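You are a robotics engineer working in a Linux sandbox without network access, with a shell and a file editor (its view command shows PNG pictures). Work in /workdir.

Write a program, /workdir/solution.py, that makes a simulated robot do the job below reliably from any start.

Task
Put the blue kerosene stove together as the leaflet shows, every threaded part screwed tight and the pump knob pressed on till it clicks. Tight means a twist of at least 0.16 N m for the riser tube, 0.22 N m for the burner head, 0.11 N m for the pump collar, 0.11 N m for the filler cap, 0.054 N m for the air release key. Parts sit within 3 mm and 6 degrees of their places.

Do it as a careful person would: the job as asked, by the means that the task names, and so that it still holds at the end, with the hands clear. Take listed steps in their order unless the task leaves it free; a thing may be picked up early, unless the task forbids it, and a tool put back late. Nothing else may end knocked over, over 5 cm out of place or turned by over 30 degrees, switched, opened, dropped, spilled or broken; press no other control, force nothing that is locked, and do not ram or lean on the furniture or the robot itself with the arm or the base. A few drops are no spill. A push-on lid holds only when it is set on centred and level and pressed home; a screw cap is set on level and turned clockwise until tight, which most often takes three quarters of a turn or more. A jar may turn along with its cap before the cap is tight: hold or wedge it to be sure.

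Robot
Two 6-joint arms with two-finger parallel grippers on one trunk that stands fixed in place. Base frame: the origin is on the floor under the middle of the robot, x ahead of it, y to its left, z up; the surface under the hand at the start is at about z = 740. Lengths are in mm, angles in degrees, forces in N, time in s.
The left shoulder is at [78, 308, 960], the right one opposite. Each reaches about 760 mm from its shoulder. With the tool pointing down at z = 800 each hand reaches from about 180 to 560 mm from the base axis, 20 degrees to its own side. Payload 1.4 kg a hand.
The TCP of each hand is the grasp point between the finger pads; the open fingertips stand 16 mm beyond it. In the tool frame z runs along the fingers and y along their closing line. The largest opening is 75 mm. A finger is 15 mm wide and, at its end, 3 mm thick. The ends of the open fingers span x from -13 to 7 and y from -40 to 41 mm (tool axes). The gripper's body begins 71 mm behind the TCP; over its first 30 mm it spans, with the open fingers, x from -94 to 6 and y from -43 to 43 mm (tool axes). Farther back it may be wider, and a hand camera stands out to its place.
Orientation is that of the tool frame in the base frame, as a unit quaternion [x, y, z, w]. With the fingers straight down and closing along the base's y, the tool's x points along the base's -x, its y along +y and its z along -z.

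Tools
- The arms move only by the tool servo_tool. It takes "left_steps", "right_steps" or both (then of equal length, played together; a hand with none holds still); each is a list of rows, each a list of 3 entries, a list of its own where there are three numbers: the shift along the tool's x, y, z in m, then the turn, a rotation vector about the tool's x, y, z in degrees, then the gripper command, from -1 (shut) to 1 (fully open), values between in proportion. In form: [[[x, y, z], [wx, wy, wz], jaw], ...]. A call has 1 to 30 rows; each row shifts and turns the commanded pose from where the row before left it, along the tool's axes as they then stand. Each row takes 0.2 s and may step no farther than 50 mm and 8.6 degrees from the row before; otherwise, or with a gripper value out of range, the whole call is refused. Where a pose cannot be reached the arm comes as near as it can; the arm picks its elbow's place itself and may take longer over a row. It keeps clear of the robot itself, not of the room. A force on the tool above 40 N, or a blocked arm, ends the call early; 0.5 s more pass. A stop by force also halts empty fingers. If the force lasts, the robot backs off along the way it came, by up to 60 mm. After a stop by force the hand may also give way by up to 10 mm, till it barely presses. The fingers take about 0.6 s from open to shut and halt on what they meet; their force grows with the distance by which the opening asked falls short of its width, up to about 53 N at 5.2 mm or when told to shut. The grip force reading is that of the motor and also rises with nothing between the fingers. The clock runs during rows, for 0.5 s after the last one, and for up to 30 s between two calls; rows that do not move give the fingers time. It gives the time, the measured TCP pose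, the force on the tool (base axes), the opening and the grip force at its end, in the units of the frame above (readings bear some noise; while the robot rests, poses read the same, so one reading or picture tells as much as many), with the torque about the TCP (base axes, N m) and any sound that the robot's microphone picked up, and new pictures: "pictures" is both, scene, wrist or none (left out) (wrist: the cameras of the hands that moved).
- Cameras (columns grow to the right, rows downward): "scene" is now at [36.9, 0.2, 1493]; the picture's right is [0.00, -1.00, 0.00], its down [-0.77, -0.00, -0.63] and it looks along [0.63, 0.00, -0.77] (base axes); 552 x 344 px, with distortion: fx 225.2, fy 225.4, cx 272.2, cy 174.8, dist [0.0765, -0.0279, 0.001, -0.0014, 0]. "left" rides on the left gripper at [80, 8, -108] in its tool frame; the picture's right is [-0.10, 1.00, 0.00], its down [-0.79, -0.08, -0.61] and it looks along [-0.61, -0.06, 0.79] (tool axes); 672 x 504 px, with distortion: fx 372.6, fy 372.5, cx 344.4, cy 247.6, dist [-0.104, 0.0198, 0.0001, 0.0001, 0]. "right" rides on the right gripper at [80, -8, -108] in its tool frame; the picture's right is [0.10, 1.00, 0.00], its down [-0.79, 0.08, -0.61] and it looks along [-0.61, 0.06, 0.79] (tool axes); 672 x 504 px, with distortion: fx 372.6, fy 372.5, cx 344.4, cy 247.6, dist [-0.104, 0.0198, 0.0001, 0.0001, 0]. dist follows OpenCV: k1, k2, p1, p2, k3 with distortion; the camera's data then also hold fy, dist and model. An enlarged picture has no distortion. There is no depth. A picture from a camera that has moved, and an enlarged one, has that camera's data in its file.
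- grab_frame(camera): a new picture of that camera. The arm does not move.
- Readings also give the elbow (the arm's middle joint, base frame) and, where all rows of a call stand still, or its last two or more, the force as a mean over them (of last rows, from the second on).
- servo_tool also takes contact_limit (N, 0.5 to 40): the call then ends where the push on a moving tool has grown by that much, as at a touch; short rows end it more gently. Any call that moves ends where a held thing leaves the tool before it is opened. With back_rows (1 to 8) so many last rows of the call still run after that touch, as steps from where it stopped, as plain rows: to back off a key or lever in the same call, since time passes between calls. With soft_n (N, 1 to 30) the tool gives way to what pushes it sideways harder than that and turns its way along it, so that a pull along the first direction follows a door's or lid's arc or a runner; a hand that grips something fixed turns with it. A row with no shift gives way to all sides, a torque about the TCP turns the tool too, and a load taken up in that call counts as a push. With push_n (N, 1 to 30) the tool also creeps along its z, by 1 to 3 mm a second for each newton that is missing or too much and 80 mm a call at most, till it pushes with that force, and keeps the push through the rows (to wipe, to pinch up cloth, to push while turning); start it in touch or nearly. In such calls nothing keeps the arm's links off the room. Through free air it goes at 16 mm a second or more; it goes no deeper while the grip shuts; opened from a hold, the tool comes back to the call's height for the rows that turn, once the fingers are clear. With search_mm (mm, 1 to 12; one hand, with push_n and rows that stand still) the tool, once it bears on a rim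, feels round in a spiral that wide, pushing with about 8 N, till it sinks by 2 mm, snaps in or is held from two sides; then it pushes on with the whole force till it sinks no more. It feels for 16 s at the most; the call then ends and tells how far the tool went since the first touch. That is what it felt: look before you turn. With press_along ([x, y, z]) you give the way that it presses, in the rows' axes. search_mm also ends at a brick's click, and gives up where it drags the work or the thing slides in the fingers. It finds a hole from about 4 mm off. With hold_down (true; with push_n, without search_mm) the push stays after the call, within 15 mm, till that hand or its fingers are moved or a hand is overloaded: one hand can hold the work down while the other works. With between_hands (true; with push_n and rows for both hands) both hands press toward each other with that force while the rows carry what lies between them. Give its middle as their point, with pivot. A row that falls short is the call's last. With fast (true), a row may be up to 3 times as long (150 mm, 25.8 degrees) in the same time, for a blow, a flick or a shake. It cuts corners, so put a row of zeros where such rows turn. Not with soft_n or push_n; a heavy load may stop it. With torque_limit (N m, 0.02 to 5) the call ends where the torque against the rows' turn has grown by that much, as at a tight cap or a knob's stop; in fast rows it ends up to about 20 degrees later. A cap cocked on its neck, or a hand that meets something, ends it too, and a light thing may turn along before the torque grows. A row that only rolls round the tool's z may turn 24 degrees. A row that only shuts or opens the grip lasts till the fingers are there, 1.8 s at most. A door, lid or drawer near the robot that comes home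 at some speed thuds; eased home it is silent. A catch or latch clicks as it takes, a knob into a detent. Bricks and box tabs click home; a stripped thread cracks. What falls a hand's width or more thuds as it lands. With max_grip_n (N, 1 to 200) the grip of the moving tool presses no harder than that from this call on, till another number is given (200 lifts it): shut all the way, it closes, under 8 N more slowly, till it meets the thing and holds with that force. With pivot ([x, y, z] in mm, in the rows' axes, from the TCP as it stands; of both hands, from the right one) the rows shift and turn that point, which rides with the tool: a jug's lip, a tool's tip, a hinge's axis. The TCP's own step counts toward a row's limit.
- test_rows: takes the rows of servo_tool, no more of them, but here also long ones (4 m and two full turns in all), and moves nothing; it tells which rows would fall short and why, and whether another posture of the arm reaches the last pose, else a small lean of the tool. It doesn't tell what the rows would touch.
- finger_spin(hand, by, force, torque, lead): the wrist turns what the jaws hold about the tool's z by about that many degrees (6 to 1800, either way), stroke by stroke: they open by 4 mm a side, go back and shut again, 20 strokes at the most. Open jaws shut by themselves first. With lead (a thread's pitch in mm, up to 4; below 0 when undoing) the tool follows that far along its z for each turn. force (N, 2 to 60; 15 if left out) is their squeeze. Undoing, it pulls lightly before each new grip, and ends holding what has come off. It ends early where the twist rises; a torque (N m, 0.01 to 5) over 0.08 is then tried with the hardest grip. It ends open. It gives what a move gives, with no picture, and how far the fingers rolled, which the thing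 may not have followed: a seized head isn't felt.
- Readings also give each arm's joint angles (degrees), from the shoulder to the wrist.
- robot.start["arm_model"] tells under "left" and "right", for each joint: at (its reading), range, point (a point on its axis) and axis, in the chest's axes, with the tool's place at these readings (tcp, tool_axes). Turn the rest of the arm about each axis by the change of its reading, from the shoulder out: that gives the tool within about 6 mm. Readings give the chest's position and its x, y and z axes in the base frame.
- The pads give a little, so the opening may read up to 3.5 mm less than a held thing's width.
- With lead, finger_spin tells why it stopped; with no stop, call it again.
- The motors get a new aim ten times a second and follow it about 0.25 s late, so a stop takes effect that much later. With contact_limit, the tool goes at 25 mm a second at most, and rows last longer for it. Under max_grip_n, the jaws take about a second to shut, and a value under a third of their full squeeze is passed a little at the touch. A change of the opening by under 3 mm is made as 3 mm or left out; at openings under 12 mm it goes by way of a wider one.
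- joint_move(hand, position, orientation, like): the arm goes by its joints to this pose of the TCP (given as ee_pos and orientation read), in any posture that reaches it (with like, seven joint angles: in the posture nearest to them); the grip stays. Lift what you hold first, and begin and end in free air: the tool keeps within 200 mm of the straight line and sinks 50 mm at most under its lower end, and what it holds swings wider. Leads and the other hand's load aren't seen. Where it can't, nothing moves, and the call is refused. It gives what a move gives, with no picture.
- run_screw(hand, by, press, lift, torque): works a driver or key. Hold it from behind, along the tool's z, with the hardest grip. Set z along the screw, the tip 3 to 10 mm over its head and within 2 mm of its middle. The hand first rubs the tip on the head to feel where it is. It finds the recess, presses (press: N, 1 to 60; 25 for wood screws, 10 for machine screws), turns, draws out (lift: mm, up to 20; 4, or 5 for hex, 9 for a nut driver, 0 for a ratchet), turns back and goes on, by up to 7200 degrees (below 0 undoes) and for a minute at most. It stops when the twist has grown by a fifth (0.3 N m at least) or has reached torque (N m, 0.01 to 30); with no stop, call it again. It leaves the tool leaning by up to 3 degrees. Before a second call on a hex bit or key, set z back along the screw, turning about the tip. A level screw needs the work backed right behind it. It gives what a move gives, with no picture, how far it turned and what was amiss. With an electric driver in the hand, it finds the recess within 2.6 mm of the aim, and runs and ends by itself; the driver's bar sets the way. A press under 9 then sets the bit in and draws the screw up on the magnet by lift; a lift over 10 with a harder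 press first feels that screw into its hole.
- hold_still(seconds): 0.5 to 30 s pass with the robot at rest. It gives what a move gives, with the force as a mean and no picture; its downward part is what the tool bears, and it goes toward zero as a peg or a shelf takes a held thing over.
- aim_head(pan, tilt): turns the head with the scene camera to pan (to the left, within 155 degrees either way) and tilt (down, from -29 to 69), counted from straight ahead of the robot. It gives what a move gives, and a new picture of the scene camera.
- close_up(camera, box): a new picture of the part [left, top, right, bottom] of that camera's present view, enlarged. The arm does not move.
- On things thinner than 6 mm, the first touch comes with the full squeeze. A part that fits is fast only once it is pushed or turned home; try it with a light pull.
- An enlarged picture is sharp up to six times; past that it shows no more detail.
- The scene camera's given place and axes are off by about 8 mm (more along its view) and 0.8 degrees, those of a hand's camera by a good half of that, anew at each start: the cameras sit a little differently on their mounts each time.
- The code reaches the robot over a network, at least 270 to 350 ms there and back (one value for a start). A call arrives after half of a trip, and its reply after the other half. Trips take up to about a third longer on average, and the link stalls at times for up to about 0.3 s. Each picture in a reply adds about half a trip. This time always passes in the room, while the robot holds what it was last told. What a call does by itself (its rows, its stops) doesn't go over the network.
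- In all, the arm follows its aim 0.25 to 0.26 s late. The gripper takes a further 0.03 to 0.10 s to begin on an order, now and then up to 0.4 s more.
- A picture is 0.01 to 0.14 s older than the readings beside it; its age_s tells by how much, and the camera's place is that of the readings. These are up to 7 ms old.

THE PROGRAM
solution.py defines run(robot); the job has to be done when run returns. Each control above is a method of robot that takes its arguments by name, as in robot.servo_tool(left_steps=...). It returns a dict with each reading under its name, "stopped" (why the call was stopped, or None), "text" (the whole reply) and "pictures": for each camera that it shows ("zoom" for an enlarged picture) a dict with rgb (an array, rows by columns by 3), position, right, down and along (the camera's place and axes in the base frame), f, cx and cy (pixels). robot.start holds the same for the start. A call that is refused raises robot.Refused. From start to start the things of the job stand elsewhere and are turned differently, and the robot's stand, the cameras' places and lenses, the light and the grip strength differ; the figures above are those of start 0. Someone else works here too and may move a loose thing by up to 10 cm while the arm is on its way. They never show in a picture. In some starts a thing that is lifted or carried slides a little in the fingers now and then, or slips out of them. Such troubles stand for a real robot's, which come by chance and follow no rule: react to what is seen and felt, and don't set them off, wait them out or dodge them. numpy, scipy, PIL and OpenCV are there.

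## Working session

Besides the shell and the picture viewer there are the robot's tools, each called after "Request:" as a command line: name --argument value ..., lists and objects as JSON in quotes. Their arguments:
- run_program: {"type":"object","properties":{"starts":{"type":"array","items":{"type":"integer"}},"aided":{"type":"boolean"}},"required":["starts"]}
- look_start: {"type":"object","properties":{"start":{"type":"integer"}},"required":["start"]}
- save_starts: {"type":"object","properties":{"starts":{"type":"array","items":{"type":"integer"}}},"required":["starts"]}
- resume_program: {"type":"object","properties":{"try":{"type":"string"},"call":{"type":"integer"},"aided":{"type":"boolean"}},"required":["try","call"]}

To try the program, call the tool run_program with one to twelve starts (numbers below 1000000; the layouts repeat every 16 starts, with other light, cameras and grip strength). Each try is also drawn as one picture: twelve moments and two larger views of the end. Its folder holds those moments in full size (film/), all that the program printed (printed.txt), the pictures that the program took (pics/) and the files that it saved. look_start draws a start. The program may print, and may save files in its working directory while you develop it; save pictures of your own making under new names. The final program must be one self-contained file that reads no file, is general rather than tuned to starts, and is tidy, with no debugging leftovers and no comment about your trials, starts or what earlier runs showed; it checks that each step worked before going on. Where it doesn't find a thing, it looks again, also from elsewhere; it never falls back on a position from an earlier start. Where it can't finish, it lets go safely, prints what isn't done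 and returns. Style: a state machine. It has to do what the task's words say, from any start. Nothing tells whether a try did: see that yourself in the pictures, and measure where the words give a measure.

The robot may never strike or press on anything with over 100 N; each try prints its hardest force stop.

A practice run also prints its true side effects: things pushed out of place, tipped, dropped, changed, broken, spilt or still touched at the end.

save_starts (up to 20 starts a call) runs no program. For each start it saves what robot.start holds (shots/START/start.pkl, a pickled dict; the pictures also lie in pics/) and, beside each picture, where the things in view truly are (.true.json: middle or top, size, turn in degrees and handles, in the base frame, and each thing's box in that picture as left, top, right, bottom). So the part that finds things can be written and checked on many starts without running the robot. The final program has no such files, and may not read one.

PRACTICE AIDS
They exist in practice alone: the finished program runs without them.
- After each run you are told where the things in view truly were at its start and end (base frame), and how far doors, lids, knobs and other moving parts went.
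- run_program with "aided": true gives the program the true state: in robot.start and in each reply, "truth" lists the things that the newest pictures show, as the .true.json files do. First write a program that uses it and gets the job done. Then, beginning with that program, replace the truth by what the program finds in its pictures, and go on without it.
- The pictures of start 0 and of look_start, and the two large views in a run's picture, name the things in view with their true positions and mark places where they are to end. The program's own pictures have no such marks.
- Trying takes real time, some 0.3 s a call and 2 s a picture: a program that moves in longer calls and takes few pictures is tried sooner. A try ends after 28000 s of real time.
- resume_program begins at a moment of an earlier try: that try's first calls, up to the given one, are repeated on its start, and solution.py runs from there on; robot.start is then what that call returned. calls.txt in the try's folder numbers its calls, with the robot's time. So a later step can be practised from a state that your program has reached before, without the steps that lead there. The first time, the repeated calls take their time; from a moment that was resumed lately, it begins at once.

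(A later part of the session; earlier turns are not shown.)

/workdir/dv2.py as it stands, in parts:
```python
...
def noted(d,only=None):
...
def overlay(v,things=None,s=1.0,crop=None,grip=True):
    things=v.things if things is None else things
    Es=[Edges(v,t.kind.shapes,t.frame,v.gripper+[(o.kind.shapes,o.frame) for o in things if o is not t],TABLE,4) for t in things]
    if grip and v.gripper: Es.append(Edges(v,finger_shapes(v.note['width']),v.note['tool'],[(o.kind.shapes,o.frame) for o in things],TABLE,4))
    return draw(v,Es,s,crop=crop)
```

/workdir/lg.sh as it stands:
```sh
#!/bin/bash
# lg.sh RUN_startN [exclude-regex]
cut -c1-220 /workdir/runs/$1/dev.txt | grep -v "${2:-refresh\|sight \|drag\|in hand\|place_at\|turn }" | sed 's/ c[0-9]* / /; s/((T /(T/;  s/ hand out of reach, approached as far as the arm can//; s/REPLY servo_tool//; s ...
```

```bash
cd /workdir && X="refresh\|sight \|drag\|in hand\|place_at\|wrist\|STATE\|before\|shut\|fingers \[\|twist\|shove"; for s in 309 313 317; do echo "--- $s"; ./lg.sh 018_start$s "$X" | cut -c1-135 | awk '/===== pump plunger/{f=1} /===== pump knob/{exit} f'; done
```

```text
--- 309
199s p26 ===== pump plunger
215s p27 tip 8 0 [-.57 .82 0] [-53.3 29.3 79 38.3 -3.1 4.3] [-45 30.0]
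219s p29 measured [-15.4 -8.4 85.1] 8.2 5 (T [167.3 10.0] 143 245 -119 8)
219s p29 try 0
231s p29  landed [1.6 -1.1 60.1] 7.8 5 (T [159.3 26.0] 118 220 -119 8)
241s p29  lower 52 1.5 [-1.3 -.87 47.3] .42 5 (T [164.3 30.0] 107 207 -119 0)
242s p29  lower 35 1.5 [-.12 .64 28.9] .36 5 (T [164.3 30.0] 88 188 -119 0)
244s p29  lower 24 1.5 [-.47 .20 21.2] .24 5 (T [164.3 30.0] 80 181 -119 0)
246s p29  lower 12 1.5 [-.13 .05 9.2] .12 5 (T [164.3 29.0] 68 168 -119 0)
247s p29  lower 0 1.5 [-.23 .07 -.34] .26 5 (T [164.3 29.0] 60 160 -119 1)
253s p29 ===== pump collar
276s p30 tip 5 0 [-.87 -.50 0] [29.3 23.8 98 53 -.11 10.3] [-120 90.0]
281s p32 measured [4.1 .49 66.5] 1.1 30.4 (T [164.3 34.0] 179 195 115 1)
281s p32 try 0
291s p32  landed [-.42 -.08 34.6] 1 30.4 (T [165.3 30.0] 147 163 115 1)
291s p32 try 1
299s p32  landed [-1.8 .75 33.0] .71 30.4 (T [164.3 29.0] 145 162 115 2)
301s p32  lower 26 2.5 [-2.7 .45 21.3] .89 30.4 (T [165.3 28.0] 134 150 115 2)
302s p32  lower 22 0 [-1.1 -.75 23.5] .30 30.4 (T [166.3 27.0] 135 152 115 2)
302s p34 measured [-3.4 -1.3 23.7] 1.1 30.4 (T [166.3 27.0] 135 152 116 2)
302s p34 try 0
313s p34  landed [-3.4 -.88 8.5] 4.6 30.4 (T [166.3 27.0] 120 139 116 6)
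322s p34  lower 4 2.5 [-.49 .17 1.7] .25 30.4 (T [164.3 29.0] 114 129 117 0)
322s p34  truly in True
324s p34  stroke 0 90 h 1.4 tw 0.30 idle 0.12 lag [0. 0. 0.] grip 8.7 [-1.7 -2.3 .93] .80 30.8 (T [164.3 29.0] 114 129 32 0)
339s p34  stroke 1 300 h 0.7 tw 0.25 idle 0.21 lag [-0.   0.   0.1] grip 9.5 [-1.8 -.67 .52] .53 31 (T [164.3 29.0] 113 128 -178 0)
348s p34  stroke 2 510 h -0 tw 0.22 idle 0.25 lag [ 0.2  0.  -0. ] grip 12.1 [-1.8 -.03 .09] .47 31 (T [164.3 29.0] 113 128 -28 0)
356s p34  stroke 3 720 h -0.8 tw 0.38 idle 0.23 lag [1.1 0.  0.1] grip 11.2 [-1.4 1.1 -1.0] .26 31 (T [164.3 29.0] 112 127 123 0)
367s p34  stroke 4 930 h -1.5 tw 0.34 idle 0.25 lag [1.1 0.  0.2] grip 8.8 [-1.7 -.49 -1.7] .14 30.8 (T [164.3 29.0] 112 127 -87 0)
379s p34  {'stopped': 'stopped in row 29 (right hand): the held thing left the tool; the commanded pose is now the measured one', 'stop
380s p34 SETBACK Trouble('the fingers have lost the pump collar')
386s p36 SITS pump collar [.26 -.31 .06 -.66 -1.6 1.6] .95 182 (T [164.3 29.0] 111 126 116 0)
401s p37 tip 5 0 [-.86 -.51 0] [31.5 23.9 97.9 53.1 -.26 -4.0] [-103.5 106.5]
404s p37  stroke 0 107 h -0.4 tw 0.37 idle 0.11 lag [0. 0. 0.] grip 6.3 [.20 -.46 -.90] .64 31.6 (T [164.3 29.0] 111 126 116 0)
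412s p39 SITS pump collar [.34 -.38 -.06 -.19 -1.6 1.1] .94 177 (T [164.3 29.0] 111 126 116 0)
--- 313
188s p25 ===== pump plunger
216s p26 tip 8 0 [-.58 .81 0] [-53.6 27.3 80.4 34 -3.2 3.9] [-45 30.0]
220s p28 measured [-23.1 -8.7 85.6] 9.3 4.8 (T [169.3 1.2] 142 243 -120 8)
230s p28  landed [.70 -1.9 62.8] 8.1 4.8 (T [162.8 26.4] 120 222 -120 7)
239s p28  lower 52 1.5 [-3 2 47.9] .62 4.8 (T [164.8 28.3] 106 207 -120 1)
239s p28 RESULT pump plunger 0 1.4 True
248s p28  landed [2.4 -.91 63.5] 8 4.8 (T [162.8 28.4] 121 223 -120 7)
258s p28  lower 52 1.5 [-2.5 2.1 48.2] .72 4.8 (T [164.8 28.3] 106 207 -120 1)
258s p28 RESULT pump plunger 0 -1.4 True
268s p28  landed [1.7 -2.5 63.2] 8.2 4.8 (T [163.8 27.3] 121 222 -120 7)
278s p28  lower 52 1.5 [-3 1.9 49.0] .55 4.8 (T [164.8 28.3] 107 208 -120 1)
278s p28 RESULT pump plunger -1.5 0 True
278s p28 try 0
290s p28  landed [.50 -.15 62.6] 8.2 4.8 (T [161.8 26.4] 120 222 -120 8)
300s p28  lower 52 1.5 [-2.8 2.9 48.5] .76 4.8 (T [164.8 29.3] 107 207 -121 1)
302s p28  lower 36 1.5 [-.43 .38 29.5] .52 4.8 (T [163.8 28.3] 88 188 -121 0)
303s p28  lower 24 1.5 [-.12 .59 19.4] .41 4.8 (T [163.8 28.3] 78 178 -121 0)
305s p28  lower 12 1.5 [-.34 .34 7.8] .33 4.8 (T [163.8 28.3] 66 166 -121 0)
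306s p28  lower 0 1.5 [-.04 -.41 .87] .27 4.8 (T [163.8 28.3] 60 160 -121 0)
312s p28 ===== pump collar
333s p29 tip 5 0 [-.86 -.50 0] [29 25.8 95.3 53.4 2 1.9] [-120 90.0]
337s p31 measured [-2.9 .54 66.3] 2.2 31.1 (T [164.8 25.3] 180 195 31 0)
337s p31 try 0
346s p31  landed [-1.7 .47 34.7] .84 30.9 (T [165.8 27.3] 148 165 30 3)
346s p31 try 1
354s p31  landed [-1.9 .54 34.7] .68 30.9 (T [164.8 27.3] 148 165 30 3)
354s p31 try 2
364s p31  landed [-1.8 -1.8 34.8] .98 30.9 (T [167.8 27.3] 148 165 30 3)
367s p33 measured [-.10 -.85 64.0] .09 30.9 (T [165.8 28.3] 177 193 30 2)
367s p33 try 3
381s p33  landed [-.61 .17 33.8] .47 30.9 (T [164.8 27.3] 147 163 30 2)
381s p33 try 4
389s p33  landed [-2.1 -.53 35.6] .63 30.9 (T [166.8 26.3] 148 165 30 2)
389s p33 try 5
398s p33  landed [-2.4 -.37 35.4] .56 30.9 (T [165.8 25.3] 148 165 30 2)
398s p33 try 6
406s p33  landed [-.72 .15 32.1] .96 30.9 (T [165.8 28.3] 145 161 30 2)
408s p33  lower 26 2.5 [-2.6 -1.7 20.9] .83 30.9 (T [167.8 26.3] 133 149 30 2)
409s p33  lower 22 0 [-1.2 -.96 21.1] .43 30.9 (T [167.8 25.3] 133 149 30 2)
409s p35 measured [-4.1 -3.6 20.3] .36 30.9 (T [168.7 24.3] 132 149 30 2)
409s p35 try 0
421s p35  landed [-4.2 -2.7 7.4] 4.6 30.9 (T [166.7 24.3] 119 138 30 7)
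430s p35  lower 4 2.5 [-.83 .55 .35] .62 31.1 (T [164.8 28.3] 114 129 31 0)
430s p35  truly in True
433s p35  stroke 0 90 h 0 tw 0.40 idle 0.13 lag [0. 0. 0.] grip 9.7 [-.57 -2.5 -.10] .74 31.5 (T [164.8 28.3] 114 129 -57 0)
440s p37 SITS pump collar [.16 -.19 1 .97 -1.8 -3.8] .98 193 (T [164.8 28.3] 114 129 -58 0)
--- 317
378s p48 ===== pump plunger
397s p49 tip 8 0 [-.54 .84 0] [-57.5 25.8 82.8 35.8 3.6 -5.3] [-45 45.0]
402s p51 measured [-16.2 -10.2 92.6] 8.9 4.8 (T [172.3 9.2] 150 252 -105 9)
402s p51 try 0
416s p51  landed [1.9 -1.4 61.9] 8.2 4.8 (T [159.5 24.2] 119 221 -105 8)
425s p51  lower 52 1.5 [.48 .07 50.8] .37 4.8 (T [164.9 28.2] 110 210 -105 1)
427s p51  lower 38 1.5 [-.77 1.1 36.9] .10 4.8 (T [163.9 28.0] 97 197 -105 0)
429s p51  lower 25 1.5 [-1.6 .07 25.5] .08 4.8 (T [163.9 28.0] 85 185 -105 0)
431s p51  lower 13 1.5 [-.21 .53 12.5] .16 4.8 (T [163.9 28.0] 72 172 -105 1)
432s p51  lower 0 1.5 [-1.3 -.07 .70] .26 4.8 (T [163.9 28.0] 60 160 -105 1)
438s p51 ===== pump collar
457s p52 tip 5 0 [-.85 -.53 0] [32.3 19.4 104.2 50.9 -.18 1.4] [-120 90.0]
461s p54 measured [.88 2.3 64.3] 1 30.9 (T [163.7 29.0] 178 194 -10 1)
461s p54 try 0
474s p54  landed [-1.1 -.18 33.3] .36 30.9 (T [165.7 29.4] 147 163 -10 0)
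476s p54  lower 26 2.5 [-.26 .12 20.7] .46 30.9 (T [164.7 29.2] 135 150 -10 1)
477s p54  lower 22 0 [.12 .39 21.3] .24 30.9 (T [164.5 30.2] 135 151 -10 0)
477s p56 measured [.22 -.19 22.8] .30 30.9 (T [164.5 30.2] 135 151 -10 0)
477s p56 try 0
491s p56  landed [-3.9 -2.1 8.6] 4.1 30.9 (T [168.3 25.8] 120 138 -10 4)
500s p56  lower 4 2.5 [-.78 .33 1.3] .85 30.8 (T [164.7 29.2] 114 129 -10 0)
500s p56  truly in True
503s p56  stroke 0 90 h 1 tw 0.33 idle 0.08 lag [0. 0. 0.] grip 9.8 [-.41 -1.8 .42] .90 31.5 (T [164.7 29.2] 114 129 -97 0)
514s p58 SITS pump collar [.02 -.31 1.7 .97 -1.1 7.6] .98 183 (T [164.7 29.2] 114 129 -100 0)
```

```bash
cd /workdir && X="refresh\|sight \|drag\|place_at\|wrist\|STATE\|before\|shut\|fingers \[\|twist"; ./lg.sh 018_start314 "$X" | cut -c1-135 | awk '/===== riser/{f=1} f' | grep -v "stroke [1-6]" | head -90; ./lg.sh 018_start304 "xxx" | grep "in hand" | cut -c1-100;  ./lg.sh 018_start317 "xxx" | awk '/===== pump knob/{f=1} f' | grep "in hand\|before" | cut -c1-100
```

```text
151s p23 ===== riser tube
183s p24 tip 6 0 [-.62 -.78 0] [52.3 45.5 77.4 45.1 1.6 5.7] [-105 75.0]
186s p26 in hand [-4.1 .01 -.96 .10 -.08 .26] .96 205
186s p26 measured [-4.4 -2.2 26.3] 5.8 24.4 (T [4.2 -5.9] 54 115 -15 6)
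200s p26  landed [-4.4 -1.6 8.4] 5.6 24.4 (T [5.2 -5.9] 37 97 -15 6)
202s p26   shove 1 -.38 -.15 -.08 (T [5.2 -5.9] 37 97 -15 6)
203s p26   shove 2 -.24 -.30 .02 (T [5.2 -5.9] 37 97 -15 6)
205s p26   shove 3.1 .56 -.34 .40 (T [5.2 -5.9] 37 97 -15 6)
207s p26   shove 4.5 6.2 -1.1 .11 (T [1.3 -1.8] 36 97 -15 7)
209s p26  lower 3 2.5 [-.48 1.8 4.9] .42 24.8 (T [-.71 .20] 35 92 -15 0)
209s p26  truly in True
209s p26 RESULT riser tube 0 1.4 True
216s p26  landed [-2.2 -4 8.5] 5.7 24.4 (T [6.2 -2.9] 37 97 -15 6)
217s p26   shove 1 .83 -.23 .09 (T [6.2 -2.9] 37 97 -15 6)
219s p26   shove 2 1.4 -.26 .13 (T [6.2 -2.9] 37 97 -15 6)
221s p26   shove 3.1 2.3 -.38 .33 (T [6.3 -1.9] 37 97 -15 6)
223s p26   shove 4.5 6.5 -.19 -.01 (T [2.3 -.85] 36 97 -15 7)
225s p26  lower 3 2.5 [-.05 .95 5.0] .50 24.8 (T [-.71 .20] 35 92 -15 0)
225s p26  truly in True
225s p26 RESULT riser tube 0 -1.4 True
237s p26  landed [-4.2 -4.6 8.2] 5.4 24.8 (T [8.2 -6.0] 37 97 -15 5)
239s p26   shove 1 -.33 -.13 0 (T [8.2 -6.0] 37 97 -15 5)
241s p26   shove 2 0 -.20 .23 (T [7.2 -4.9] 37 97 -15 5)
243s p26   shove 3.1 0 -.21 .10 (T [7.2 -4.9] 37 97 -15 5)
245s p26   shove 4.5 7.8 -.63 .14 (T [2.3 -.85] 36 97 -15 7)
245s p26 RESULT riser tube -1.5 0 False
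245s p26 try 0
252s p26  landed [-3.1 -3.1 8.4] 5.7 24.4 (T [5.2 -3.9] 37 97 -15 5)
254s p26   shove 1 .62 -.14 -.26 (T [5.2 -2.9] 37 97 -15 5)
256s p26   shove 2 1.2 -.06 -.02 (T [5.2 -2.9] 37 97 -15 5)
258s p26   shove 3.1 5.7 -.13 -1.9 (T [2.3 -.85] 34 95 -15 6)
260s p26   shove 4.5 6.5 -.53 -2 (T [2.3 -.85] 34 95 -15 6)
262s p26  lower 3 2.5 [-.41 1.7 5.1] .55 24.8 (T [-.71 .20] 35 92 -15 0)
262s p26  truly in True
264s p26  stroke 0 75 h 4.8 tw 0.23 idle 0.07 lag [0. 0. 0.] grip 13.3 [-1.3 -3.1 6.2] .51 24.8 (T [-.71 .20] 35 92 -89 0)
325s p26  stroke 7 1335 h 0.4 tw 0.32 idle 0.27 lag [ 6.   0.  -3.7] grip 11 [-1.9 -.68 1.2] .37 24.8 (T [-.71 .20] 30 87 92 0)
333s p26  stroke 8 1515 h -0.2 tw 0.39 idle 0.27 lag [ 6.   0.  -4.3] grip 12.5 [-2.4 -.34 .71] .40 27.2 (T [-.72 -.80] 30 87 -15 0)
340s p28 SITS riser tube [.27 .66 -.21 -.19 -.13 12.9] .99 155 (T [-.72 -.80] 30 87 -15 0)
340s p28 ===== priming cup
361s p29 tip 10 0 [-.62 -.78 0] [52.2 40.4 78.5 45.6 1.8 5.9] [-120 90.0]
365s p31 in hand [-1.3 -.17 -.51 .48 -.22 0] .85 241
365s p31 in hand [-6.8 .41 8.7 .90 -8.6 -.11] .92 226
365s p31 measured [-.42 5.6 19.4] 17.8 46.4 (T [.19 -5.8] 97 121 28 9)
365s p31 try 0
373s p31  landed [-3.1 -3.7 7.0] 9.3 46.4 (T [8.2 -6.0] 90 105 27 2)
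375s p31   shove 1 6.5 -.15 -3.6 (T [3.2 -2.9] 86 101 27 2)
375s p31 try 1
381s p31  landed [-3 -1.5 10.3] 10 46.4 (T [6.2 -6.9] 93 109 27 2)
383s p31   shove 1 4 -.51 -6 (T [3.2 -3.9] 86 103 27 3)
386s p31  lower 2 2.5 [9 11.1 3.1] 3.9 46.4 (T [-2.7 1.2] 77 107 28 18)
388s p31  lower 0 1.5 [25.4 33.6 -5.7] 11.5 46.4 (T [-22.4 18.6] 51 93 30 29)
393s p33 SITS priming cup [.93 .82 -1 -.16 -.01 -2.1] .04 246 (T [-26.4 17.7] 1 64 36 58)
393s p33 SITS priming cup [1.1 .52 5.6 2.1 1.4 -5.9] .03 254 (T [-26.4 17.7] 1 64 36 58)
398s p35 SITS priming cup [.65 1.4 -1.3 -2.5 -1.4 -1.4] .07 144 (T [-26.4 17.7] 1 64 36 58)
398s p35 SITS priming cup [-.50 1.8 14 -1.3 .71 -.66] .12 174 (T [-26.4 17.7] 1 64 36 58)
403s p37 SITS priming cup [-.21 -.13 .08 -2 -.80 -1.6] .03 148 (T [-26.4 17.7] 1 64 36 58)
403s p37 SITS priming cup [-.39 .58 11.1 -1.7 -.86 -6.3] .07 160 (T [-26.4 17.7] 1 64 36 58)
403s p37 SETBACK Trouble('the priming cup is not on the stove')
407s p37 ===== priming cup
475s p55 ===== priming cup
482s p56 SETBACK Trouble('the priming cup is not where it was')
485s p56 ===== priming cup
579s p83 SETBACK Trouble('the priming cup is nowhere in sight')
582s p83 SKIP priming cup
164s p26 in hand [-1.4 .13 .42 .03 .52 1.5] .95 135
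299s p31 in hand [1.3 .05 -1.8 -.56 -.02 -.01] .86 273
299s p31 in hand [1.3 .05 -1.8 -.58 0 0] .86 271
299s p31 in hand [1.3 .05 -1.8 -.55 -.02 -.01] .86 275
299s p31 in hand [1.3 .05 -1.7 -.56 -.04 -.01] .86 273
299s p31 in hand [1.3 .05 -1.8 -.55 -.01 -.01] .86 275
299s p31 in hand [1.3 .05 -1.7 -.56 -.04 -.01] .86 271
349s p36 in hand [1.00 -1.3 -2.1 2.2 .31 -.07] .98 204
498s p44 in hand [-.36 0 -1.4 -.15 .19 .48] .67 15
498s p44 in hand [4 -.87 -7.5 -.23 11 .38] .62 13
498s p44 in hand [-.01 .01 -2.2 -.06 -.15 .20] .67 15
498s p44 in hand [-4.7 .42 -.02 .01 -.15 -.19] .42 19
498s p44 in hand [8 -.06 3.1 .08 -.19 -.27] .69 36
498s p44 in hand [-6.1 -.90 2.4 .36 .31 -.71] .85 20
547s p46 in hand [-.51 .07 -1.5 -.06 -.39 .19] .53 15
547s p46 in hand [3.9 -.57 -6.3 -.15 13.4 .36] .50 14
547s p46 in hand [-.29 .06 -1.9 -.08 -.52 .25] .60 15
547s p46 in hand [-4.8 1.3 .61 -.17 .33 0] .68 19
547s p46 in hand [9.4 -.63 2 -.09 -.06 -.10] .68 34
547s p46 in hand [-5.4 .48 .86 .02 -.19 -.33] .56 18
600s p51 in hand [-.66 .05 -1.5 .14 -2 -.27] 1 186
521s p59 before right pump knob 48 -5.8 [3.9 -5.5 0 0 0 0]
536s p61 in hand [.08 -.01 -1.9 .07 .55 -.46] .60 84
536s p61 in hand [-1 .25 -.37 .03 13.1 -.36] .97 66
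628s p63 in hand [.29 .11 -2.6 -.12 .33 .85] .73 48
628s p63 in hand [-.62 .26 -1.1 .07 12.3 -.56] .91 34
735s p65 in hand [-1.2 -.37 1.8 .10 .53 -.87] .71 119
735s p65 in hand [-.34 -.19 1.2 .08 -7.4 -.45] .84 142
735s p65 in hand [-.86 -.32 1.3 .09 .65 -.80] .71 119
735s p65 in hand [-1.4 -.39 2.1 .12 .43 -1.1] .72 118
735s p65 in hand [-2.1 -.02 5.8 .06 -.99 -1.2] .79 119
735s p65 in hand [-1.7 -.46 2.6 .17 .34 -1.6] .78 143
817s p67 in hand [-.60 -.22 .60 .03 .58 -.22] .76 143
817s p67 in hand [-2.4 -.36 3.9 .16 -7.3 -.56] .89 150
```

```bash
cd /workdir && X="refresh\|sight \|drag\|place_at\|wrist\|STATE\|before\|shut\|fingers \[\|twist"; ./lg.sh 018_start306 "$X" | cut -c1-125 | awk '/===== leg/{f=1} /===== filler/{exit} f' | grep -v "shove [123]" | head -100
```

```text
295s p33 ===== leg
309s p34 tip 9 0 [-.15 .99 0] [-33.6 28.7 82.1 63.5 -3.6 -84.5] [.00 0]
315s p36 in hand [-.82 -2.8 .04 1.2 -.56 .22] .96 382
315s p36 measured [14.2 -6.4 45.0] 8.2 36.5 (T [26.9 66.4] 52 209 61 8)
323s p36  landed [-1.2 -1.6 31.6] 8.3 36.5 (T [22.8 50.8] 39 195 60 8)
325s p36   shove .60 .97 .62 -.10 (T [22.8 50.8] 39 195 60 8)
333s p36  lower 24 1.5 [-.95 -.04 22.2] .67 36.5 (T [31.2 55.9] 33 187 60 1)
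333s p36 RESULT leg 0 1.4 True
342s p36  landed [1 -.51 31.3] 8.1 36.5 (T [20.4 53.6] 38 195 60 8)
344s p36   shove .60 1.3 .06 -.14 (T [20.5 52.6] 38 195 60 8)
353s p36  lower 24 1.5 [-.84 .06 22.0] .73 36.5 (T [31.2 55.9] 33 187 60 1)
353s p36 RESULT leg 0 -1.4 True
362s p36  landed [-.84 -2.9 32.0] 8.3 36.5 (T [22.6 51.8] 39 195 60 8)
364s p36   shove .60 1.4 -.38 -.47 (T [22.6 51.8] 39 195 60 8)
372s p36  lower 24 1.5 [-.14 -.75 22.3] .79 36.5 (T [31.1 56.9] 33 187 60 1)
372s p36 RESULT leg -1.5 0 True
372s p36 try 0
381s p36  landed [-.86 -1.7 32.3] 8.4 36.5 (T [21.7 51.7] 39 196 60 8)
383s p36   shove .60 1.2 -.27 -.72 (T [21.7 51.7] 39 196 60 8)
392s p36  lower 24 1.5 [-.19 -.21 23.2] .69 36.5 (T [31.1 56.9] 34 188 60 1)
393s p36  lower 12 1.5 [.08 -.21 10.1] .55 36.5 (T [31.2 55.9] 20 175 60 1)
395s p36  lower 0 1.5 [-.45 -.14 -.54] .63 36.5 (T [31.2 55.9] 10 164 60 1)
401s p38 SITS leg [.32 -.08 -1.2 -.02 -.48 -.17] .95 252 (T [32.3 55.0] 10 164 60 0)
401s p38 ===== leg
419s p39 tip 9 0 [-.93 .37 0] [-60.5 18.5 93.9 60.9 8.5 9.3] [.00 0]
419s p39 tight route -10
424s p41 in hand [-.99 .09 -1.1 .12 -.66 -.22] .75 384
424s p41 in hand [-.92 .10 -1.4 .15 -.71 -.25] .75 384
424s p41 in hand [-.92 .10 -1.3 .13 -.68 -.32] .79 384
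424s p41 in hand [-1.2 .06 -.56 .10 -.58 -.27] .71 385
424s p41 in hand [-.83 .11 -1.4 .14 -.69 -.32] .81 386
424s p41 in hand [.56 .45 -6.3 -.36 1.4 -.81] .41 378
424s p41 measured [-21.9 -12.4 56.1] 9.4 36.2 (T [43.9 -88.6] 65 222 -60 9)
424s p41 try 0
437s p41  landed [1.6 .33 32.2] 8.9 36.2 (T [29.1 -66.3] 41 198 -60 9)
439s p41   shove .60 .42 -.55 -.05 (T [29.1 -66.3] 41 198 -60 9)
447s p41  lower 24 1.5 [-.65 .88 20.9] .19 36.2 (T [33.8 -55.6] 30 185 -60 1)
449s p41  lower 10 1.5 [.34 -.18 9.6] .15 36.2 (T [33 -56.7] 19 173 -60 1)
451s p41  lower 0 1.5 [.18 -.62 .65] .20 36.2 (T [33 -56.7] 10 164 -60 1)
456s p43 SITS leg [-1.9 -.58 2.3 -.31 .28 1.0] .96 261 (T [32 -56.9] 10 164 -60 0)
456s p43 ===== leg
475s p44 tip 9 0 [-.62 .79 0] [-33.8 3.4 113.6 50.6 -8.4 64.9] [.00 0]
480s p46 in hand [-.26 1.2 -2.4 -.06 -1.9 .34] 1 354
480s p46 measured [-23.6 3.2 56.4] 10.2 7.6 (T [-70.7 -33.2] 63 220 179 8)
480s p46 try 0
492s p46  landed [1.7 -1.9 34.0] 9.5 7.6 (T [-67.8 -7.6] 41 197 -180 8)
494s p46   shove .60 .54 .08 -.06 (T [-67.8 -7.6] 41 197 -180 8)
502s p46  lower 24 1.5 [-1.2 .28 20.4] .54 7.6 (T [-61.6 -.83] 27 182 -179 3)
504s p46  lower 10 1.5 [.13 -.17 18.2] .87 7.6 (T [-61.4 -1.8] 25 180 -179 2)
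507s p46  stirred [-.16 -.31 18.1] .86 7.6 (T [-61.4 -1.8] 25 180 -180 2)
509s p46 SETBACK Trouble('the leg does not go all the way in')
509s p46 tip 9 0 [-.62 .79 0] [-35.5 4.5 112.9 50.8 -6.4 63.0] [.00 0]
510s p48 in hand [-.33 -.04 -.27 .03 -.34 .11] 1 369
510s p48 measured [-17.9 .05 60.7] 10.2 7.6 (T [-67.2 -28.7] 67 223 -180 9)
510s p48 try 0
523s p48  landed [1.7 .05 34.5] 9 7.6 (T [-67.7 -8.6] 41 197 -180 7)
525s p48   shove .60 .18 .18 -.11 (T [-67.7 -8.6] 41 197 -180 7)
533s p48  lower 24 1.5 [-.40 .11 21.2] .48 7.6 (T [-61.6 -.83] 27 183 -180 3)
535s p48  lower 11 1.5 [-.24 .21 19.5] .43 7.6 (T [-61.6 -.83] 26 182 -180 3)
538s p48  stirred [-.41 .36 19.2] .40 7.6 (T [-61.6 -.83] 26 181 -180 3)
540s p48 SETBACK Trouble('the leg does not go all the way in')
540s p48 tip 9 0 [-.62 .79 0] [-35.8 4.6 112.9 50.7 -6 62.6] [.00 0]
542s p50 in hand [-.26 -.44 -.24 .27 -.18 .89] .98 394
542s p50 measured [-19.2 2.3 53.0] 9.1 7.6 (T [-68.2 -28.9] 59 215 -180 7)
542s p50 try 0
554s p50  landed [1.4 -1.4 34.8] 9.7 7.6 (T [-67.8 -7.6] 41 197 -179 8)
556s p50   shove .60 -.07 .07 .02 (T [-67.8 -7.6] 41 197 -179 8)
564s p50  lower 24 1.5 [1.6 -2.5 34.4] 1.2 7.6 (T [-59.7 .40] 41 196 -178 3)
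564s p50 try 1
575s p50  landed [.83 -1.4 35.1] 9.2 7.6 (T [-66.5 -9.5] 41 197 -179 7)
577s p50   shove .60 .58 .13 -.14 (T [-66.5 -9.5] 41 197 -179 7)
585s p50  lower 24 1.5 [-.44 -2.7 34.5] 1.5 7.6 (T [-59.5 -1.6] 41 196 -178 2)
585s p50 try 2
594s p50  landed [3 .36 34.9] 9.1 7.6 (T [-68.9 -6.8] 41 197 -179 7)
596s p50   shove .60 .12 .18 -.11 (T [-68.9 -6.8] 41 197 -179 7)
604s p50  lower 24 1.5 [-.46 .09 23.0] .55 7.6 (T [-61.6 -.83] 29 184 -179 3)
606s p50  lower 11 1.5 [-.54 .37 21.6] .44 7.6 (T [-61.6 -.83] 28 184 -179 3)
609s p50  stirred [-.66 .49 21.1] .43 7.6 (T [-61.6 -.83] 28 183 -179 3)
611s p50 SETBACK Trouble('the leg does not go all the way in')
622s p50 put leg [336.7 223.4 740.0] (T[-168.7 51.5] -27 41 -102 78) (T [32 -56.9] 10 164 -60 0) (T [32.3 55.0] 10 164 60 0))
624s p50 SKIP leg
```

```bash
cd /workdir && ./lg.sh 018_start306 "xxx" | awk '$1+0>=456 && $1+0<=512' | grep -v "shove\|wrist" | cut -c1-150; echo; X="refresh\|drag\|place_at\|wrist\|STATE\|before\|shut\|fingers \[\|twist\|shove"; ./lg.sh 018_start312 "$X" | cut -c1-125 | awk '/===== leg/{f++} /===== filler/{exit} f>=3' | head -50; cat dv2.py
```

```text
456s p41 STATE check
456s p43 sight tank 5 [-.50 1.1 -.34 -.16 -.07 .10] .97 756
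456s p43 SITS leg [-1.9 -.58 2.3 -.31 .28 1.0] .96 261 (T [32 -56.9] 10 164 -60 0)
456s p43 STATE tick_off
456s p43 STATE fetch
456s p43 ===== leg
463s p44 sight rack 9 [-1.3 -.95 2.8 .17 -.20 -.33] .96 256
463s p44 before left leg 10 30.7 [-.84 -1.6 0 0 0 -.42]
471s p44 place_at ([-1.5 -.97 -4.6] [1.6 1.1 1.5] [1.8 0 1.6])
473s p44 shut 7.6 [1.8 -.27 1.6]
475s p44 STATE insert
475s p44 tip 9 0 [-.62 .79 0] [-33.8 3.4 113.6 50.6 -8.4 64.9] [.00 0]
480s p46 in hand [-.26 1.2 -2.4 -.06 -1.9 .34] 1 354
480s p46 sight tank 5 [.89 .80 .07 -.55 -.30 .01] .99 693
480s p46 measured [-23.6 3.2 56.4] 10.2 7.6 (T [-70.7 -33.2] 63 220 179 8)
480s p46 try 0
492s p46  landed [1.7 -1.9 34.0] 9.5 7.6 (T [-67.8 -7.6] 41 197 -180 8)
502s p46  lower 24 1.5 [-1.2 .28 20.4] .54 7.6 (T [-61.6 -.83] 27 182 -179 3)
504s p46  lower 10 1.5 [.13 -.17 18.2] .87 7.6 (T [-61.4 -1.8] 25 180 -179 2)
507s p46  stirred [-.16 -.31 18.1] .86 7.6 (T [-61.4 -1.8] 25 180 -180 2)
509s p46 SETBACK Trouble('the leg does not go all the way in')
509s p46 STATE recover
509s p46 STATE insert
509s p46 tip 9 0 [-.62 .79 0] [-35.5 4.5 112.9 50.8 -6.4 63.0] [.00 0]
510s p48 in hand [-.33 -.04 -.27 .03 -.34 .11] 1 369
510s p48 sight tank 5 [-.59 .29 -.61 -.40 -.13 -.19] .99 665
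510s p48 measured [-17.9 .05 60.7] 10.2 7.6 (T [-67.2 -28.7] 67 223 -180 9)
510s p48 try 0

325s p38 ===== leg
332s p39 sight rack 9 [.81 -.09 2.4 .19 .02 .35] .89 270
341s p39 tip 9 0 [-.66 .75 0] [-35.4 8.6 107.1 53.4 -3.5 52.7] [.00 0]
345s p41 in hand [.83 -1.6 -1.2 .88 -1.4 .44] 1 322
345s p41 sight tank 5 [.76 -.30 .78 -.66 -.37 -.14] .99 614
345s p41 measured [-25.6 2.2 54.5] 8.9 7.7 (T [-71.3 -31.3] 61 218 -180 7)
345s p41 try 0
354s p41  landed [.76 -2.3 34.5] 9.5 7.7 (T [-66.5 -8.1] 41 197 -180 8)
365s p41  lower 24 1.5 [-1.1 .93 22.2] .64 7.7 (T [-62.9 .13] 29 184 -179 2)
366s p41  lower 11 1.5 [.21 -.05 16.3] .66 7.7 (T [-62.9 .13] 23 179 -179 2)
369s p41  stirred [-.18 .10 16.0] .63 7.7 (T [-62.9 .13] 23 178 -179 2)
372s p41  lower 0 1.5 [.57 .33 13.2] .67 7.7 (T [-62.9 .13] 21 177 -180 2)
374s p41  stirred [.20 .25 12.6] .64 7.7 (T [-62.8 -.86] 21 176 -180 2)
380s p43 sight tank 5 [.38 -.41 .47 -.19 -.03 -.14] 1 481
380s p43 SITS leg [-1.9 -.12 7 -.26 -.94 -.96] 1 366 (T [-63.9 .08] 10 164 -180 1)
380s p43 ===== pot ring
386s p44 sight pot ring 6 [.52 1.5 -.56 -.28 -.21 -3.5] .99 351
401s p44 tip 0 0 [-.73 .68 0] [-52 23 87.1 67.2 -1.6 36.5] [-15 -15.0]
406s p46 in hand [2.2 .42 2.4 1.00 -2.2 .67] .76 902
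406s p46 in hand [2.2 .42 2.3 1 -2.2 .70] .75 904
406s p46 in hand [2.2 .43 2.4 .97 -2.2 .68] .76 904
406s p46 in hand [2.2 .42 2.4 1 -2.1 .66] .76 902
406s p46 in hand [2.2 .43 2.4 .95 -2.2 .70] .76 904
406s p46 in hand [2.2 .34 2.3 1.1 -1.9 .58] .76 887
406s p46 sight tank 5 [2 .30 1.4 -.03 -.52 -.03] .98 445
406s p46 measured [-4.2 1.1 22.5] 3.3 22.4 (T [.45 -4.6] 173 198 -1 2)
406s p46 try 0
422s p46  landed [-1.1 1.6 -.24] 1.3 22.4 (T [.18 .44] 150 178 1 3)
423s p46  lower 0 2.5 [-.43 1.2 -.23] .28 22.4 (T [-.81 .38] 151 176 1 2)
424s p46  lower 0 1.5 [.43 .36 -.01] .32 22.4 (T [-.81 .38] 151 176 1 2)
430s p48 sight tank 5 [-1.5 -.65 .08 -.05 -.07 -.09] 1 514
430s p48 SITS pot ring [-1.4 1.7 -1.8 -.93 -.84 .60] .87 731 (T [-1.9 1.3] 152 172 1 0)
from dv import *
from k_fitting import *
import pickle,glob
KINDS={k.name:k for k in list(globals().values()) if isinstance(k,Kind)}
def loadd(d):
    out=[]
    with open(glob.glob(f'/workdir/runs/{d}')[0]+'/log.pkl','rb') as f:
        while True:
            try: out.append(pickle.load(f))
            except EOFError: return out
def noted(d,only=None):
    "views with the notes that follow them, by picture number"
    out={}; last=None; state=None
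    for n,k,r in loadd(d):
        if 'truth' in r: state=r
        for c,p in r.get('pictures',{}).items(): last=p
        if n=='note:view' and (only is None or last['n'] in only):
            v=View(rgb(last)); v.frame=k['frame']; v.note=k; v.state=state; v.n=last['n']
            v.gripper=[(gripper_shapes(k['width']),k['tool'])] if k.get('tool') is not None else []
            v.things=[Thing(KINDS[a],b) for a,b in k['things']]; out[last['n']]=v
    return out
def overlay(v,things=None,s=1.0,crop=None,grip=True):
    things=v.things if things is None else things
    Es=[Edges(v,t.kind.shapes,t.frame,v.gripper+[(o.kind.shapes,o.frame) for o in things if o is not t],TABLE,4) for t in things]
    if grip and v.gripper: Es.append(Edges(v,finger_shapes(v.note['width']),v.note['tool'],[(o.kind.shapes,o.frame) for o in things],TABLE,4))
    return draw(v,Es,s,crop=crop)
```

```bash
cd /workdir && cat > /tmp/a.py <<'E'
import sys; sys.path[:0]=['/workdir','/workdir/src']
from dv2 import *
V=noted('018_start306',[45,46,47,48])
ims=[overlay(V[47],s=1.3),overlay(V[48],s=1.3)]
cv2.imwrite('/workdir/v/a.png',np.hstack(ims))
E
cat dv.py | head -40; python3 /tmp/a.py
```

```text
import sys; sys.path.insert(0,'/workdir/src'); sys.path.insert(0,'/workdir')
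from b_vision import *
from devlog import load, rgb, rundir
from mont import mont
np.set_printoptions(precision=2,suppress=True,linewidth=170)
def views(run):
    out=[]
    for n,k,r in load(run):
        for c,p in r.get('pictures',{}).items():
            v=View(rgb(p)); v.cam=k.get('camera',c); v.zoom=c=='zoom'; v.reply=r; v.file=p['file']; v.n=p['n']; out.append(v)
    return out
def draw(v,Es,s=1.0,frames=None,crop=None):
    im=cv2.resize(v.rgb[:,:,::-1],None,fx=s,fy=s,interpolation=cv2.INTER_CUBIC)
    for i,E in enumerate(Es):
        if not len(E.pixels): continue
        px=E.pixels if frames is None else v.project(apply(frames[i],E.local))
        sh=np.zeros(len(px)) if frames is None else E.shift(frames[i])
        t,w=E.targets(sh,1.5)
        for p,ww,o in zip(px,w,E.outline):
            cv2.circle(im,tuple(int(x) for x in((p+0.5)*s-0.5)*16),16 if s<2 else 20,((0,255,0) if o else (255,255,0)) if ww>0.3 else (255,0,255),-1,cv2.LINE_AA,4)
    if crop is not None:
        P=np.concatenate([E.pixels for E in Es]); a=np.maximum(P.min(0)-crop,0)*s; b=(P.max(0)+crop)*s
        im=im[int(a[1]):int(b[1]),int(a[0]):int(b[0])]
    return im
def plot(x,y,title='',c=None,size=(300,220),line=False):
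    W,H=size; im=np.full((H,W,3),255,np.uint8); x=np.asarray(x,float); Y=np.asarray(y,float).reshape(len(x),-1)
    x0,x1,y0,y1=x.min(),x.max(),Y.min(),Y.max(); x1+=1e-9;y1+=1e-9
    f=lambda a,b:(int(40+(a-x0)/(x1-x0)*(W-50)),int(H-20-(b-y0)/(y1-y0)*(H-40)))
    if y0<0<y1: cv2.line(im,f(x0,0),f(x1,0),(200,200,200))
    cols=[(200,0,0),(0,0,220),(0,150,0),(0,0,0),(180,0,180),(0,160,200)]
    for j in range(Y.shape[1]):
        for i in range(len(x)):
            col=cols[j] if c is None else cols[int(c[i]>0)]
            cv2.circle(im,f(x[i],Y[i,j]),2,col,-1)
            if line and i: cv2.line(im,f(x[i-1],Y[i-1,j]),f(x[i],Y[i,j]),col)
    for t,p in((title,(45,12)),(f'{y1:.2f}',(0,24)),(f'{y0:.2f}',(0,H-20)),(f'{x0:.1f}',(35,H-4)),(f'{x1:.1f}',(W-40,H-4))): cv2.putText(im,t,p,0,.38,(0,0,0))
    return imTraceback (most recent call last):
  File "/tmp/a.py", line 5, in <module>
    cv2.imwrite('/workdir/v/a.png',np.hstack(ims))
                                   ~~~~~~~~~^^^^^
    return _nx.concatenate(arrs, 1, dtype=dtype, casting=casting)
           ~~~~~~~~~~~~~~~^^^^^^^^^^^^^^^^^^^^^^^^^^^^^^^^^^^^^^^
ValueError: all the input array dimensions except for the concatenation axis must match exactly, but along dimension 0, the array at index 0 has size 655 and the array at index 1 has size 658
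```

```bash
cd /workdir && cat >> dv2.py <<'E'
def side(ims,name='a',cols=None):
    cols=cols or len(ims); H=max(i.shape[0] for i in ims); W=max(i.shape[1] for i in ims)
    ims=[cv2.copyMakeBorder(i,0,H-i.shape[0],0,W-i.shape[1],0) for i in ims]; ims+=[ims[0]*0]*(-len(ims)%cols)
    cv2.imwrite(f'/workdir/v/{name}.png',np.vstack([np.hstack(ims[i:i+cols]) for i in range(0,len(ims),cols)]))
E
cat > /tmp/a.py <<'E'
import sys; sys.path[:0]=['/workdir','/workdir/src']
from dv2 import *
V=noted('018_start306',[45,46,47,48])
side([overlay(V[47],s=1.3),overlay(V[48],s=1.3)])
E
python3 /tmp/a.py
```

```text
(no output)
```

View /workdir/v/a.png

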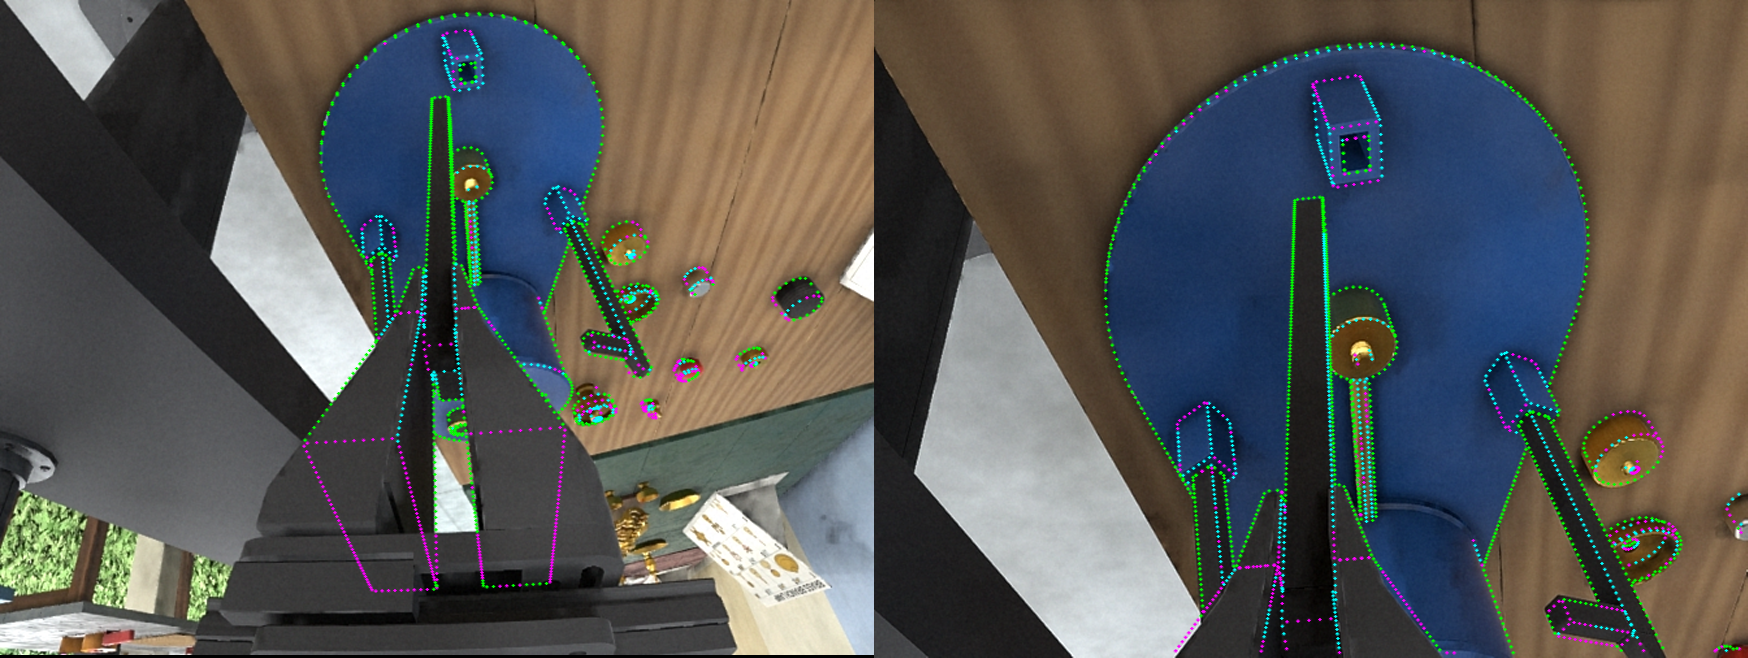

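```bash
cd /workdir && for s in 311 319 305; do echo "--- $s"; ./lg.sh 018_start$s "refresh\|STATE\|fingers \[" | cut -c1-140 | head -32; done
```

```text
--- 311
38s p11 sight tank 106.1 [12 -10.9 -.89 .38 -.60 2.0] .98 376
42s p12 sight tank 17 [1.4 -7.4 2.5 -.39 0 -.40] .98 396
52s p14 sight tank 99.5 [20.9 18.3 25.6 6 -2.9 -1.9] .99 371
56s p15 sight tank 18.9 [-12.2 -.23 -9.2 .16 1.6 .96] .97 329
56s p15 haul [332 40.0] -36 1 (riser tube burner head)
61s p16 sight burner head 6 [2.3 .44 -6 .44 .46 1.1] .99 79
61s p16 before right burner head 0 3.7 [-11.7 -2.7 0 0 0 0]
70s p16 place_at ([2.4 2.2 2.6] [-9.8 -1.5 -4.1] [-3.9 -.83 -1.9] [.97 -.84 -.03])
72s p16 shut 49 [1.1 -.69 -.28]
82s p16 put burner head [380.1 -300 740.0] (T[402.7 -263.9] 0 46 13 0))
82s p16 haul [332 40.0] -36 1 (riser tube)
84s p17 sight riser tube 6 [1.7 -.27 -2.6 -.02 .89 -5.8] 1 69
84s p17 before right riser tube 0 -7.2 [3.4 -4.7 0 0 0 -.18]
94s p17 place_at ([-2.3 -1.8 -2.1] [2.7 1.1 2.3] [-3 -.72 -2.3] [-1.6 .18 -.77])
96s p17 shut 24.6 [-1.1 .35 -.34]
108s p17 put riser tube [304.1 -390.5 740.0] (T[491.5 -335.4] 0 57 -11 0))
108s p17 haul [332 40.0] -36 1 ()
114s p18 sight tank 8.7 [1.6 3 .39 .06 -.57 -.04] .93 418
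119s p18 place_at ([-2.1 1.5 -4.3] [-1.2 .22 .31])
124s p19 sight tank 7.3 [-.26 1.5 -.18 -.26 -.08 -.27] .24 352
124s p19 SETBACK Trouble('the tank is not where it was')
128s p19 haul [332 40.0] -36 1 ()
134s p20 sight tank 5 [-.40 -3.1 1.6 -.14 -.28 -.14] .89 328
138s p20 place_at ([.91 -1.5 -3.2])
142s p21 sight tank 7.4 [-2.5 -.93 -.24 -.39 -.10 .56] .31 343
142s p21 SETBACK Trouble('the tank is not where it was')
146s p21 haul [332 40.0] -36 1 ()
153s p22 sight tank 5 [-.57 -1.6 .55 -.15 -.10 -.24] .94 321
157s p22 place_at ([-2 .69 -2.7] [-1.3 .23 -1.2])
162s p23 sight tank 7.4 [-.57 1.1 .18 -.24 .05 -.19] .28 340
162s p23 SETBACK Trouble('the tank is not where it was')
162s p23 tight route 0
--- 319
34s p11 sight tank 106.6 [18.6 -19 -4.6 .08 -.59 .36] .99 353
37s p12 sight tank 17.6 [-3.3 -6.8 .17 .15 -.30 -.21] .98 376
48s p14 sight tank 95.3 [9.7 13.2 16.2 3.4 -4.1 0] .99 389
52s p15 sight tank 17.2 [13.7 9 12.4 2 -1.2 .63] .97 398
52s p15 haul [332 40.0] -18 .45 (riser tube)
57s p16 sight riser tube 6 [1.7 .38 -3.5 -.80 .58 -.85] 1 76
57s p16 before right riser tube 0 17.9 [-14.1 -5.7 0 0 0 -9.3]
65s p16 place_at ([2.5 .06 2.2] [-.05 .58 .38])
66s p16 shut 24.6 [-.39 .81 .41]
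77s p16 put riser tube [317 -284.5 740.0] (T[267.3 -295.5] 0 57 6 0))
77s p16 haul [332 40.0] -18 .45 ()
87s p17 sight tank 7.6 [1.9 -1.5 .41 .03 .18 .18] 1 294
94s p17 place_at ([-3.2 -.25 -8.2] [2.7 -3.2 3.8] [2.6 -3 6.8] [-1.3 .97 -1.1])
98s p18 sight tank 7.8 [-2 -.75 -4.8 -1.2 1.6 .83] .35 355
98s p18 SETBACK Trouble('the tank is not where it was')
102s p18 haul [332 40.0] -18 .45 ()
109s p19 sight tank 5 [-.63 -2.7 1.3 -.21 -.10 -.10] .97 296
118s p19 place_at ([-1.7 -6 -1.3] [-2 3.4 -1.8] [3.1 -2.8 7.8] [1.4 -1 5.0] [-3 1.5 -4.4])
122s p20 sight tank 8 [-3.6 -3.4 -2.2 -1.2 .76 .21] .36 351
122s p20 SETBACK Trouble('the tank is not where it was')
126s p20 haul [332 40.0] -18 .45 ()
133s p21 sight tank 5 [.01 -.95 .58 -.12 -.06 .03] .97 290
138s p21 place_at ([-3.4 -3.2 -2.5] [1.2 .30 1.0])
142s p22 sight tank 8 [-2.7 -2.6 -2.1 -1.3 1.4 .55] .41 346
142s p22 SETBACK Trouble('the tank is not where it was')
--- 305
45s p11 sight tank 107.6 [-6.3 14.2 -3.6 1.2 .30 -1.8] .97 372
48s p12 sight tank 16.9 [-3.2 3.6 -1.7 -.05 -.12 -.09] .98 388
60s p14 sight tank 98.9 [-2.7 14.7 22.1 3.6 -3.9 .25] .97 382
63s p15 sight tank 16.5 [-10.5 -2.8 -.93 -1.6 4.4 .84] .11 325
63s p15 sight tank 46.6 [-25.9 -.22 27.2 3 -3.4 8.2] .97 386
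63s p15 haul [332 40.0] 0 1 (inner burner cap riser tube priming cup)
70s p16 sight priming cup 6 [-.77 -.35 2.1 -.25 .60 -.25] .97 104
70s p16 before right priming cup 0 24.8 [-20.9 -6.2 0 0 0 0]
74s p17 sight priming cup 6 [.69 -1.00 -3.2 -.35 .54 -.24] 1 93
74s p17 before right priming cup 0 39.3 [2 -2.3 0 0 0 0]
85s p17 place_at ([2 .38 -.83] [-4.8 -2.2 -1.4] [-5.6 -2.4 -2.7] [-3.8 -1.8 -1.4] [-3.4 -1.9 -1.4])
87s p17 shut 46.5 [1.1 5.8 -.26]
99s p17 put priming cup [305.6 -361.1 740.0] (T[406 -386.6] 0 13 -44 0))
99s p17 haul [332 40.0] 0 1 (inner burner cap riser tube)
103s p18 sight riser tube 6 [1.1 1.2 -.82 -1.6 -.83 6.6] 1 72
103s p18 before right riser tube 0 -16.7 [10.1 4.6 0 0 0 1.7]
110s p18 place_at ([-2.4 -.51 -1.1] [1.1 .69 .36])
112s p18 shut 24.5 [2.2 1.1 .55]
123s p18 put riser tube [499 -302.3 740.0] (T[381.8 -181.3] 0 57 -78 0))
123s p18 haul [332 40.0] 0 1 (inner burner cap)
128s p19 sight inner burner cap 6 [.04 -.23 -.90 -.05 .08 -.03] 1 25
128s p19 before right inner burner cap 0 -.03 [6.3 3 0 0 0 0]
133s p19 place_at ([-1.6 .04 -2.3])
134s p19 shut 20.5 [-1.9 -.13 -2.1]
146s p19 put inner burner cap [427.2 -377.4 740.0] (T[443.8 -263.0] 0 18 -67 0))
146s p19 haul [332 40.0] 0 1 ()
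154s p20 sight tank 17.3 [-12.9 -4.5 -1.4 -.35 .91 .87] .97 394
159s p20 place_at ([1.7 -2.3 .61] [-1.6 -1 1.9])
163s p20  {'right': 'row 16 (row 16: the arm would meet the other arm; short by 28 mm and 3 degrees)'}
164s p21 sight tank 10.7 [-4.2 -8 -2.2 .35 -.30 -.23] .81 271
164s p21 SETBACK Trouble('the tank is not where it was')
168s p21 haul [332 40.0] 0 1 ()
```

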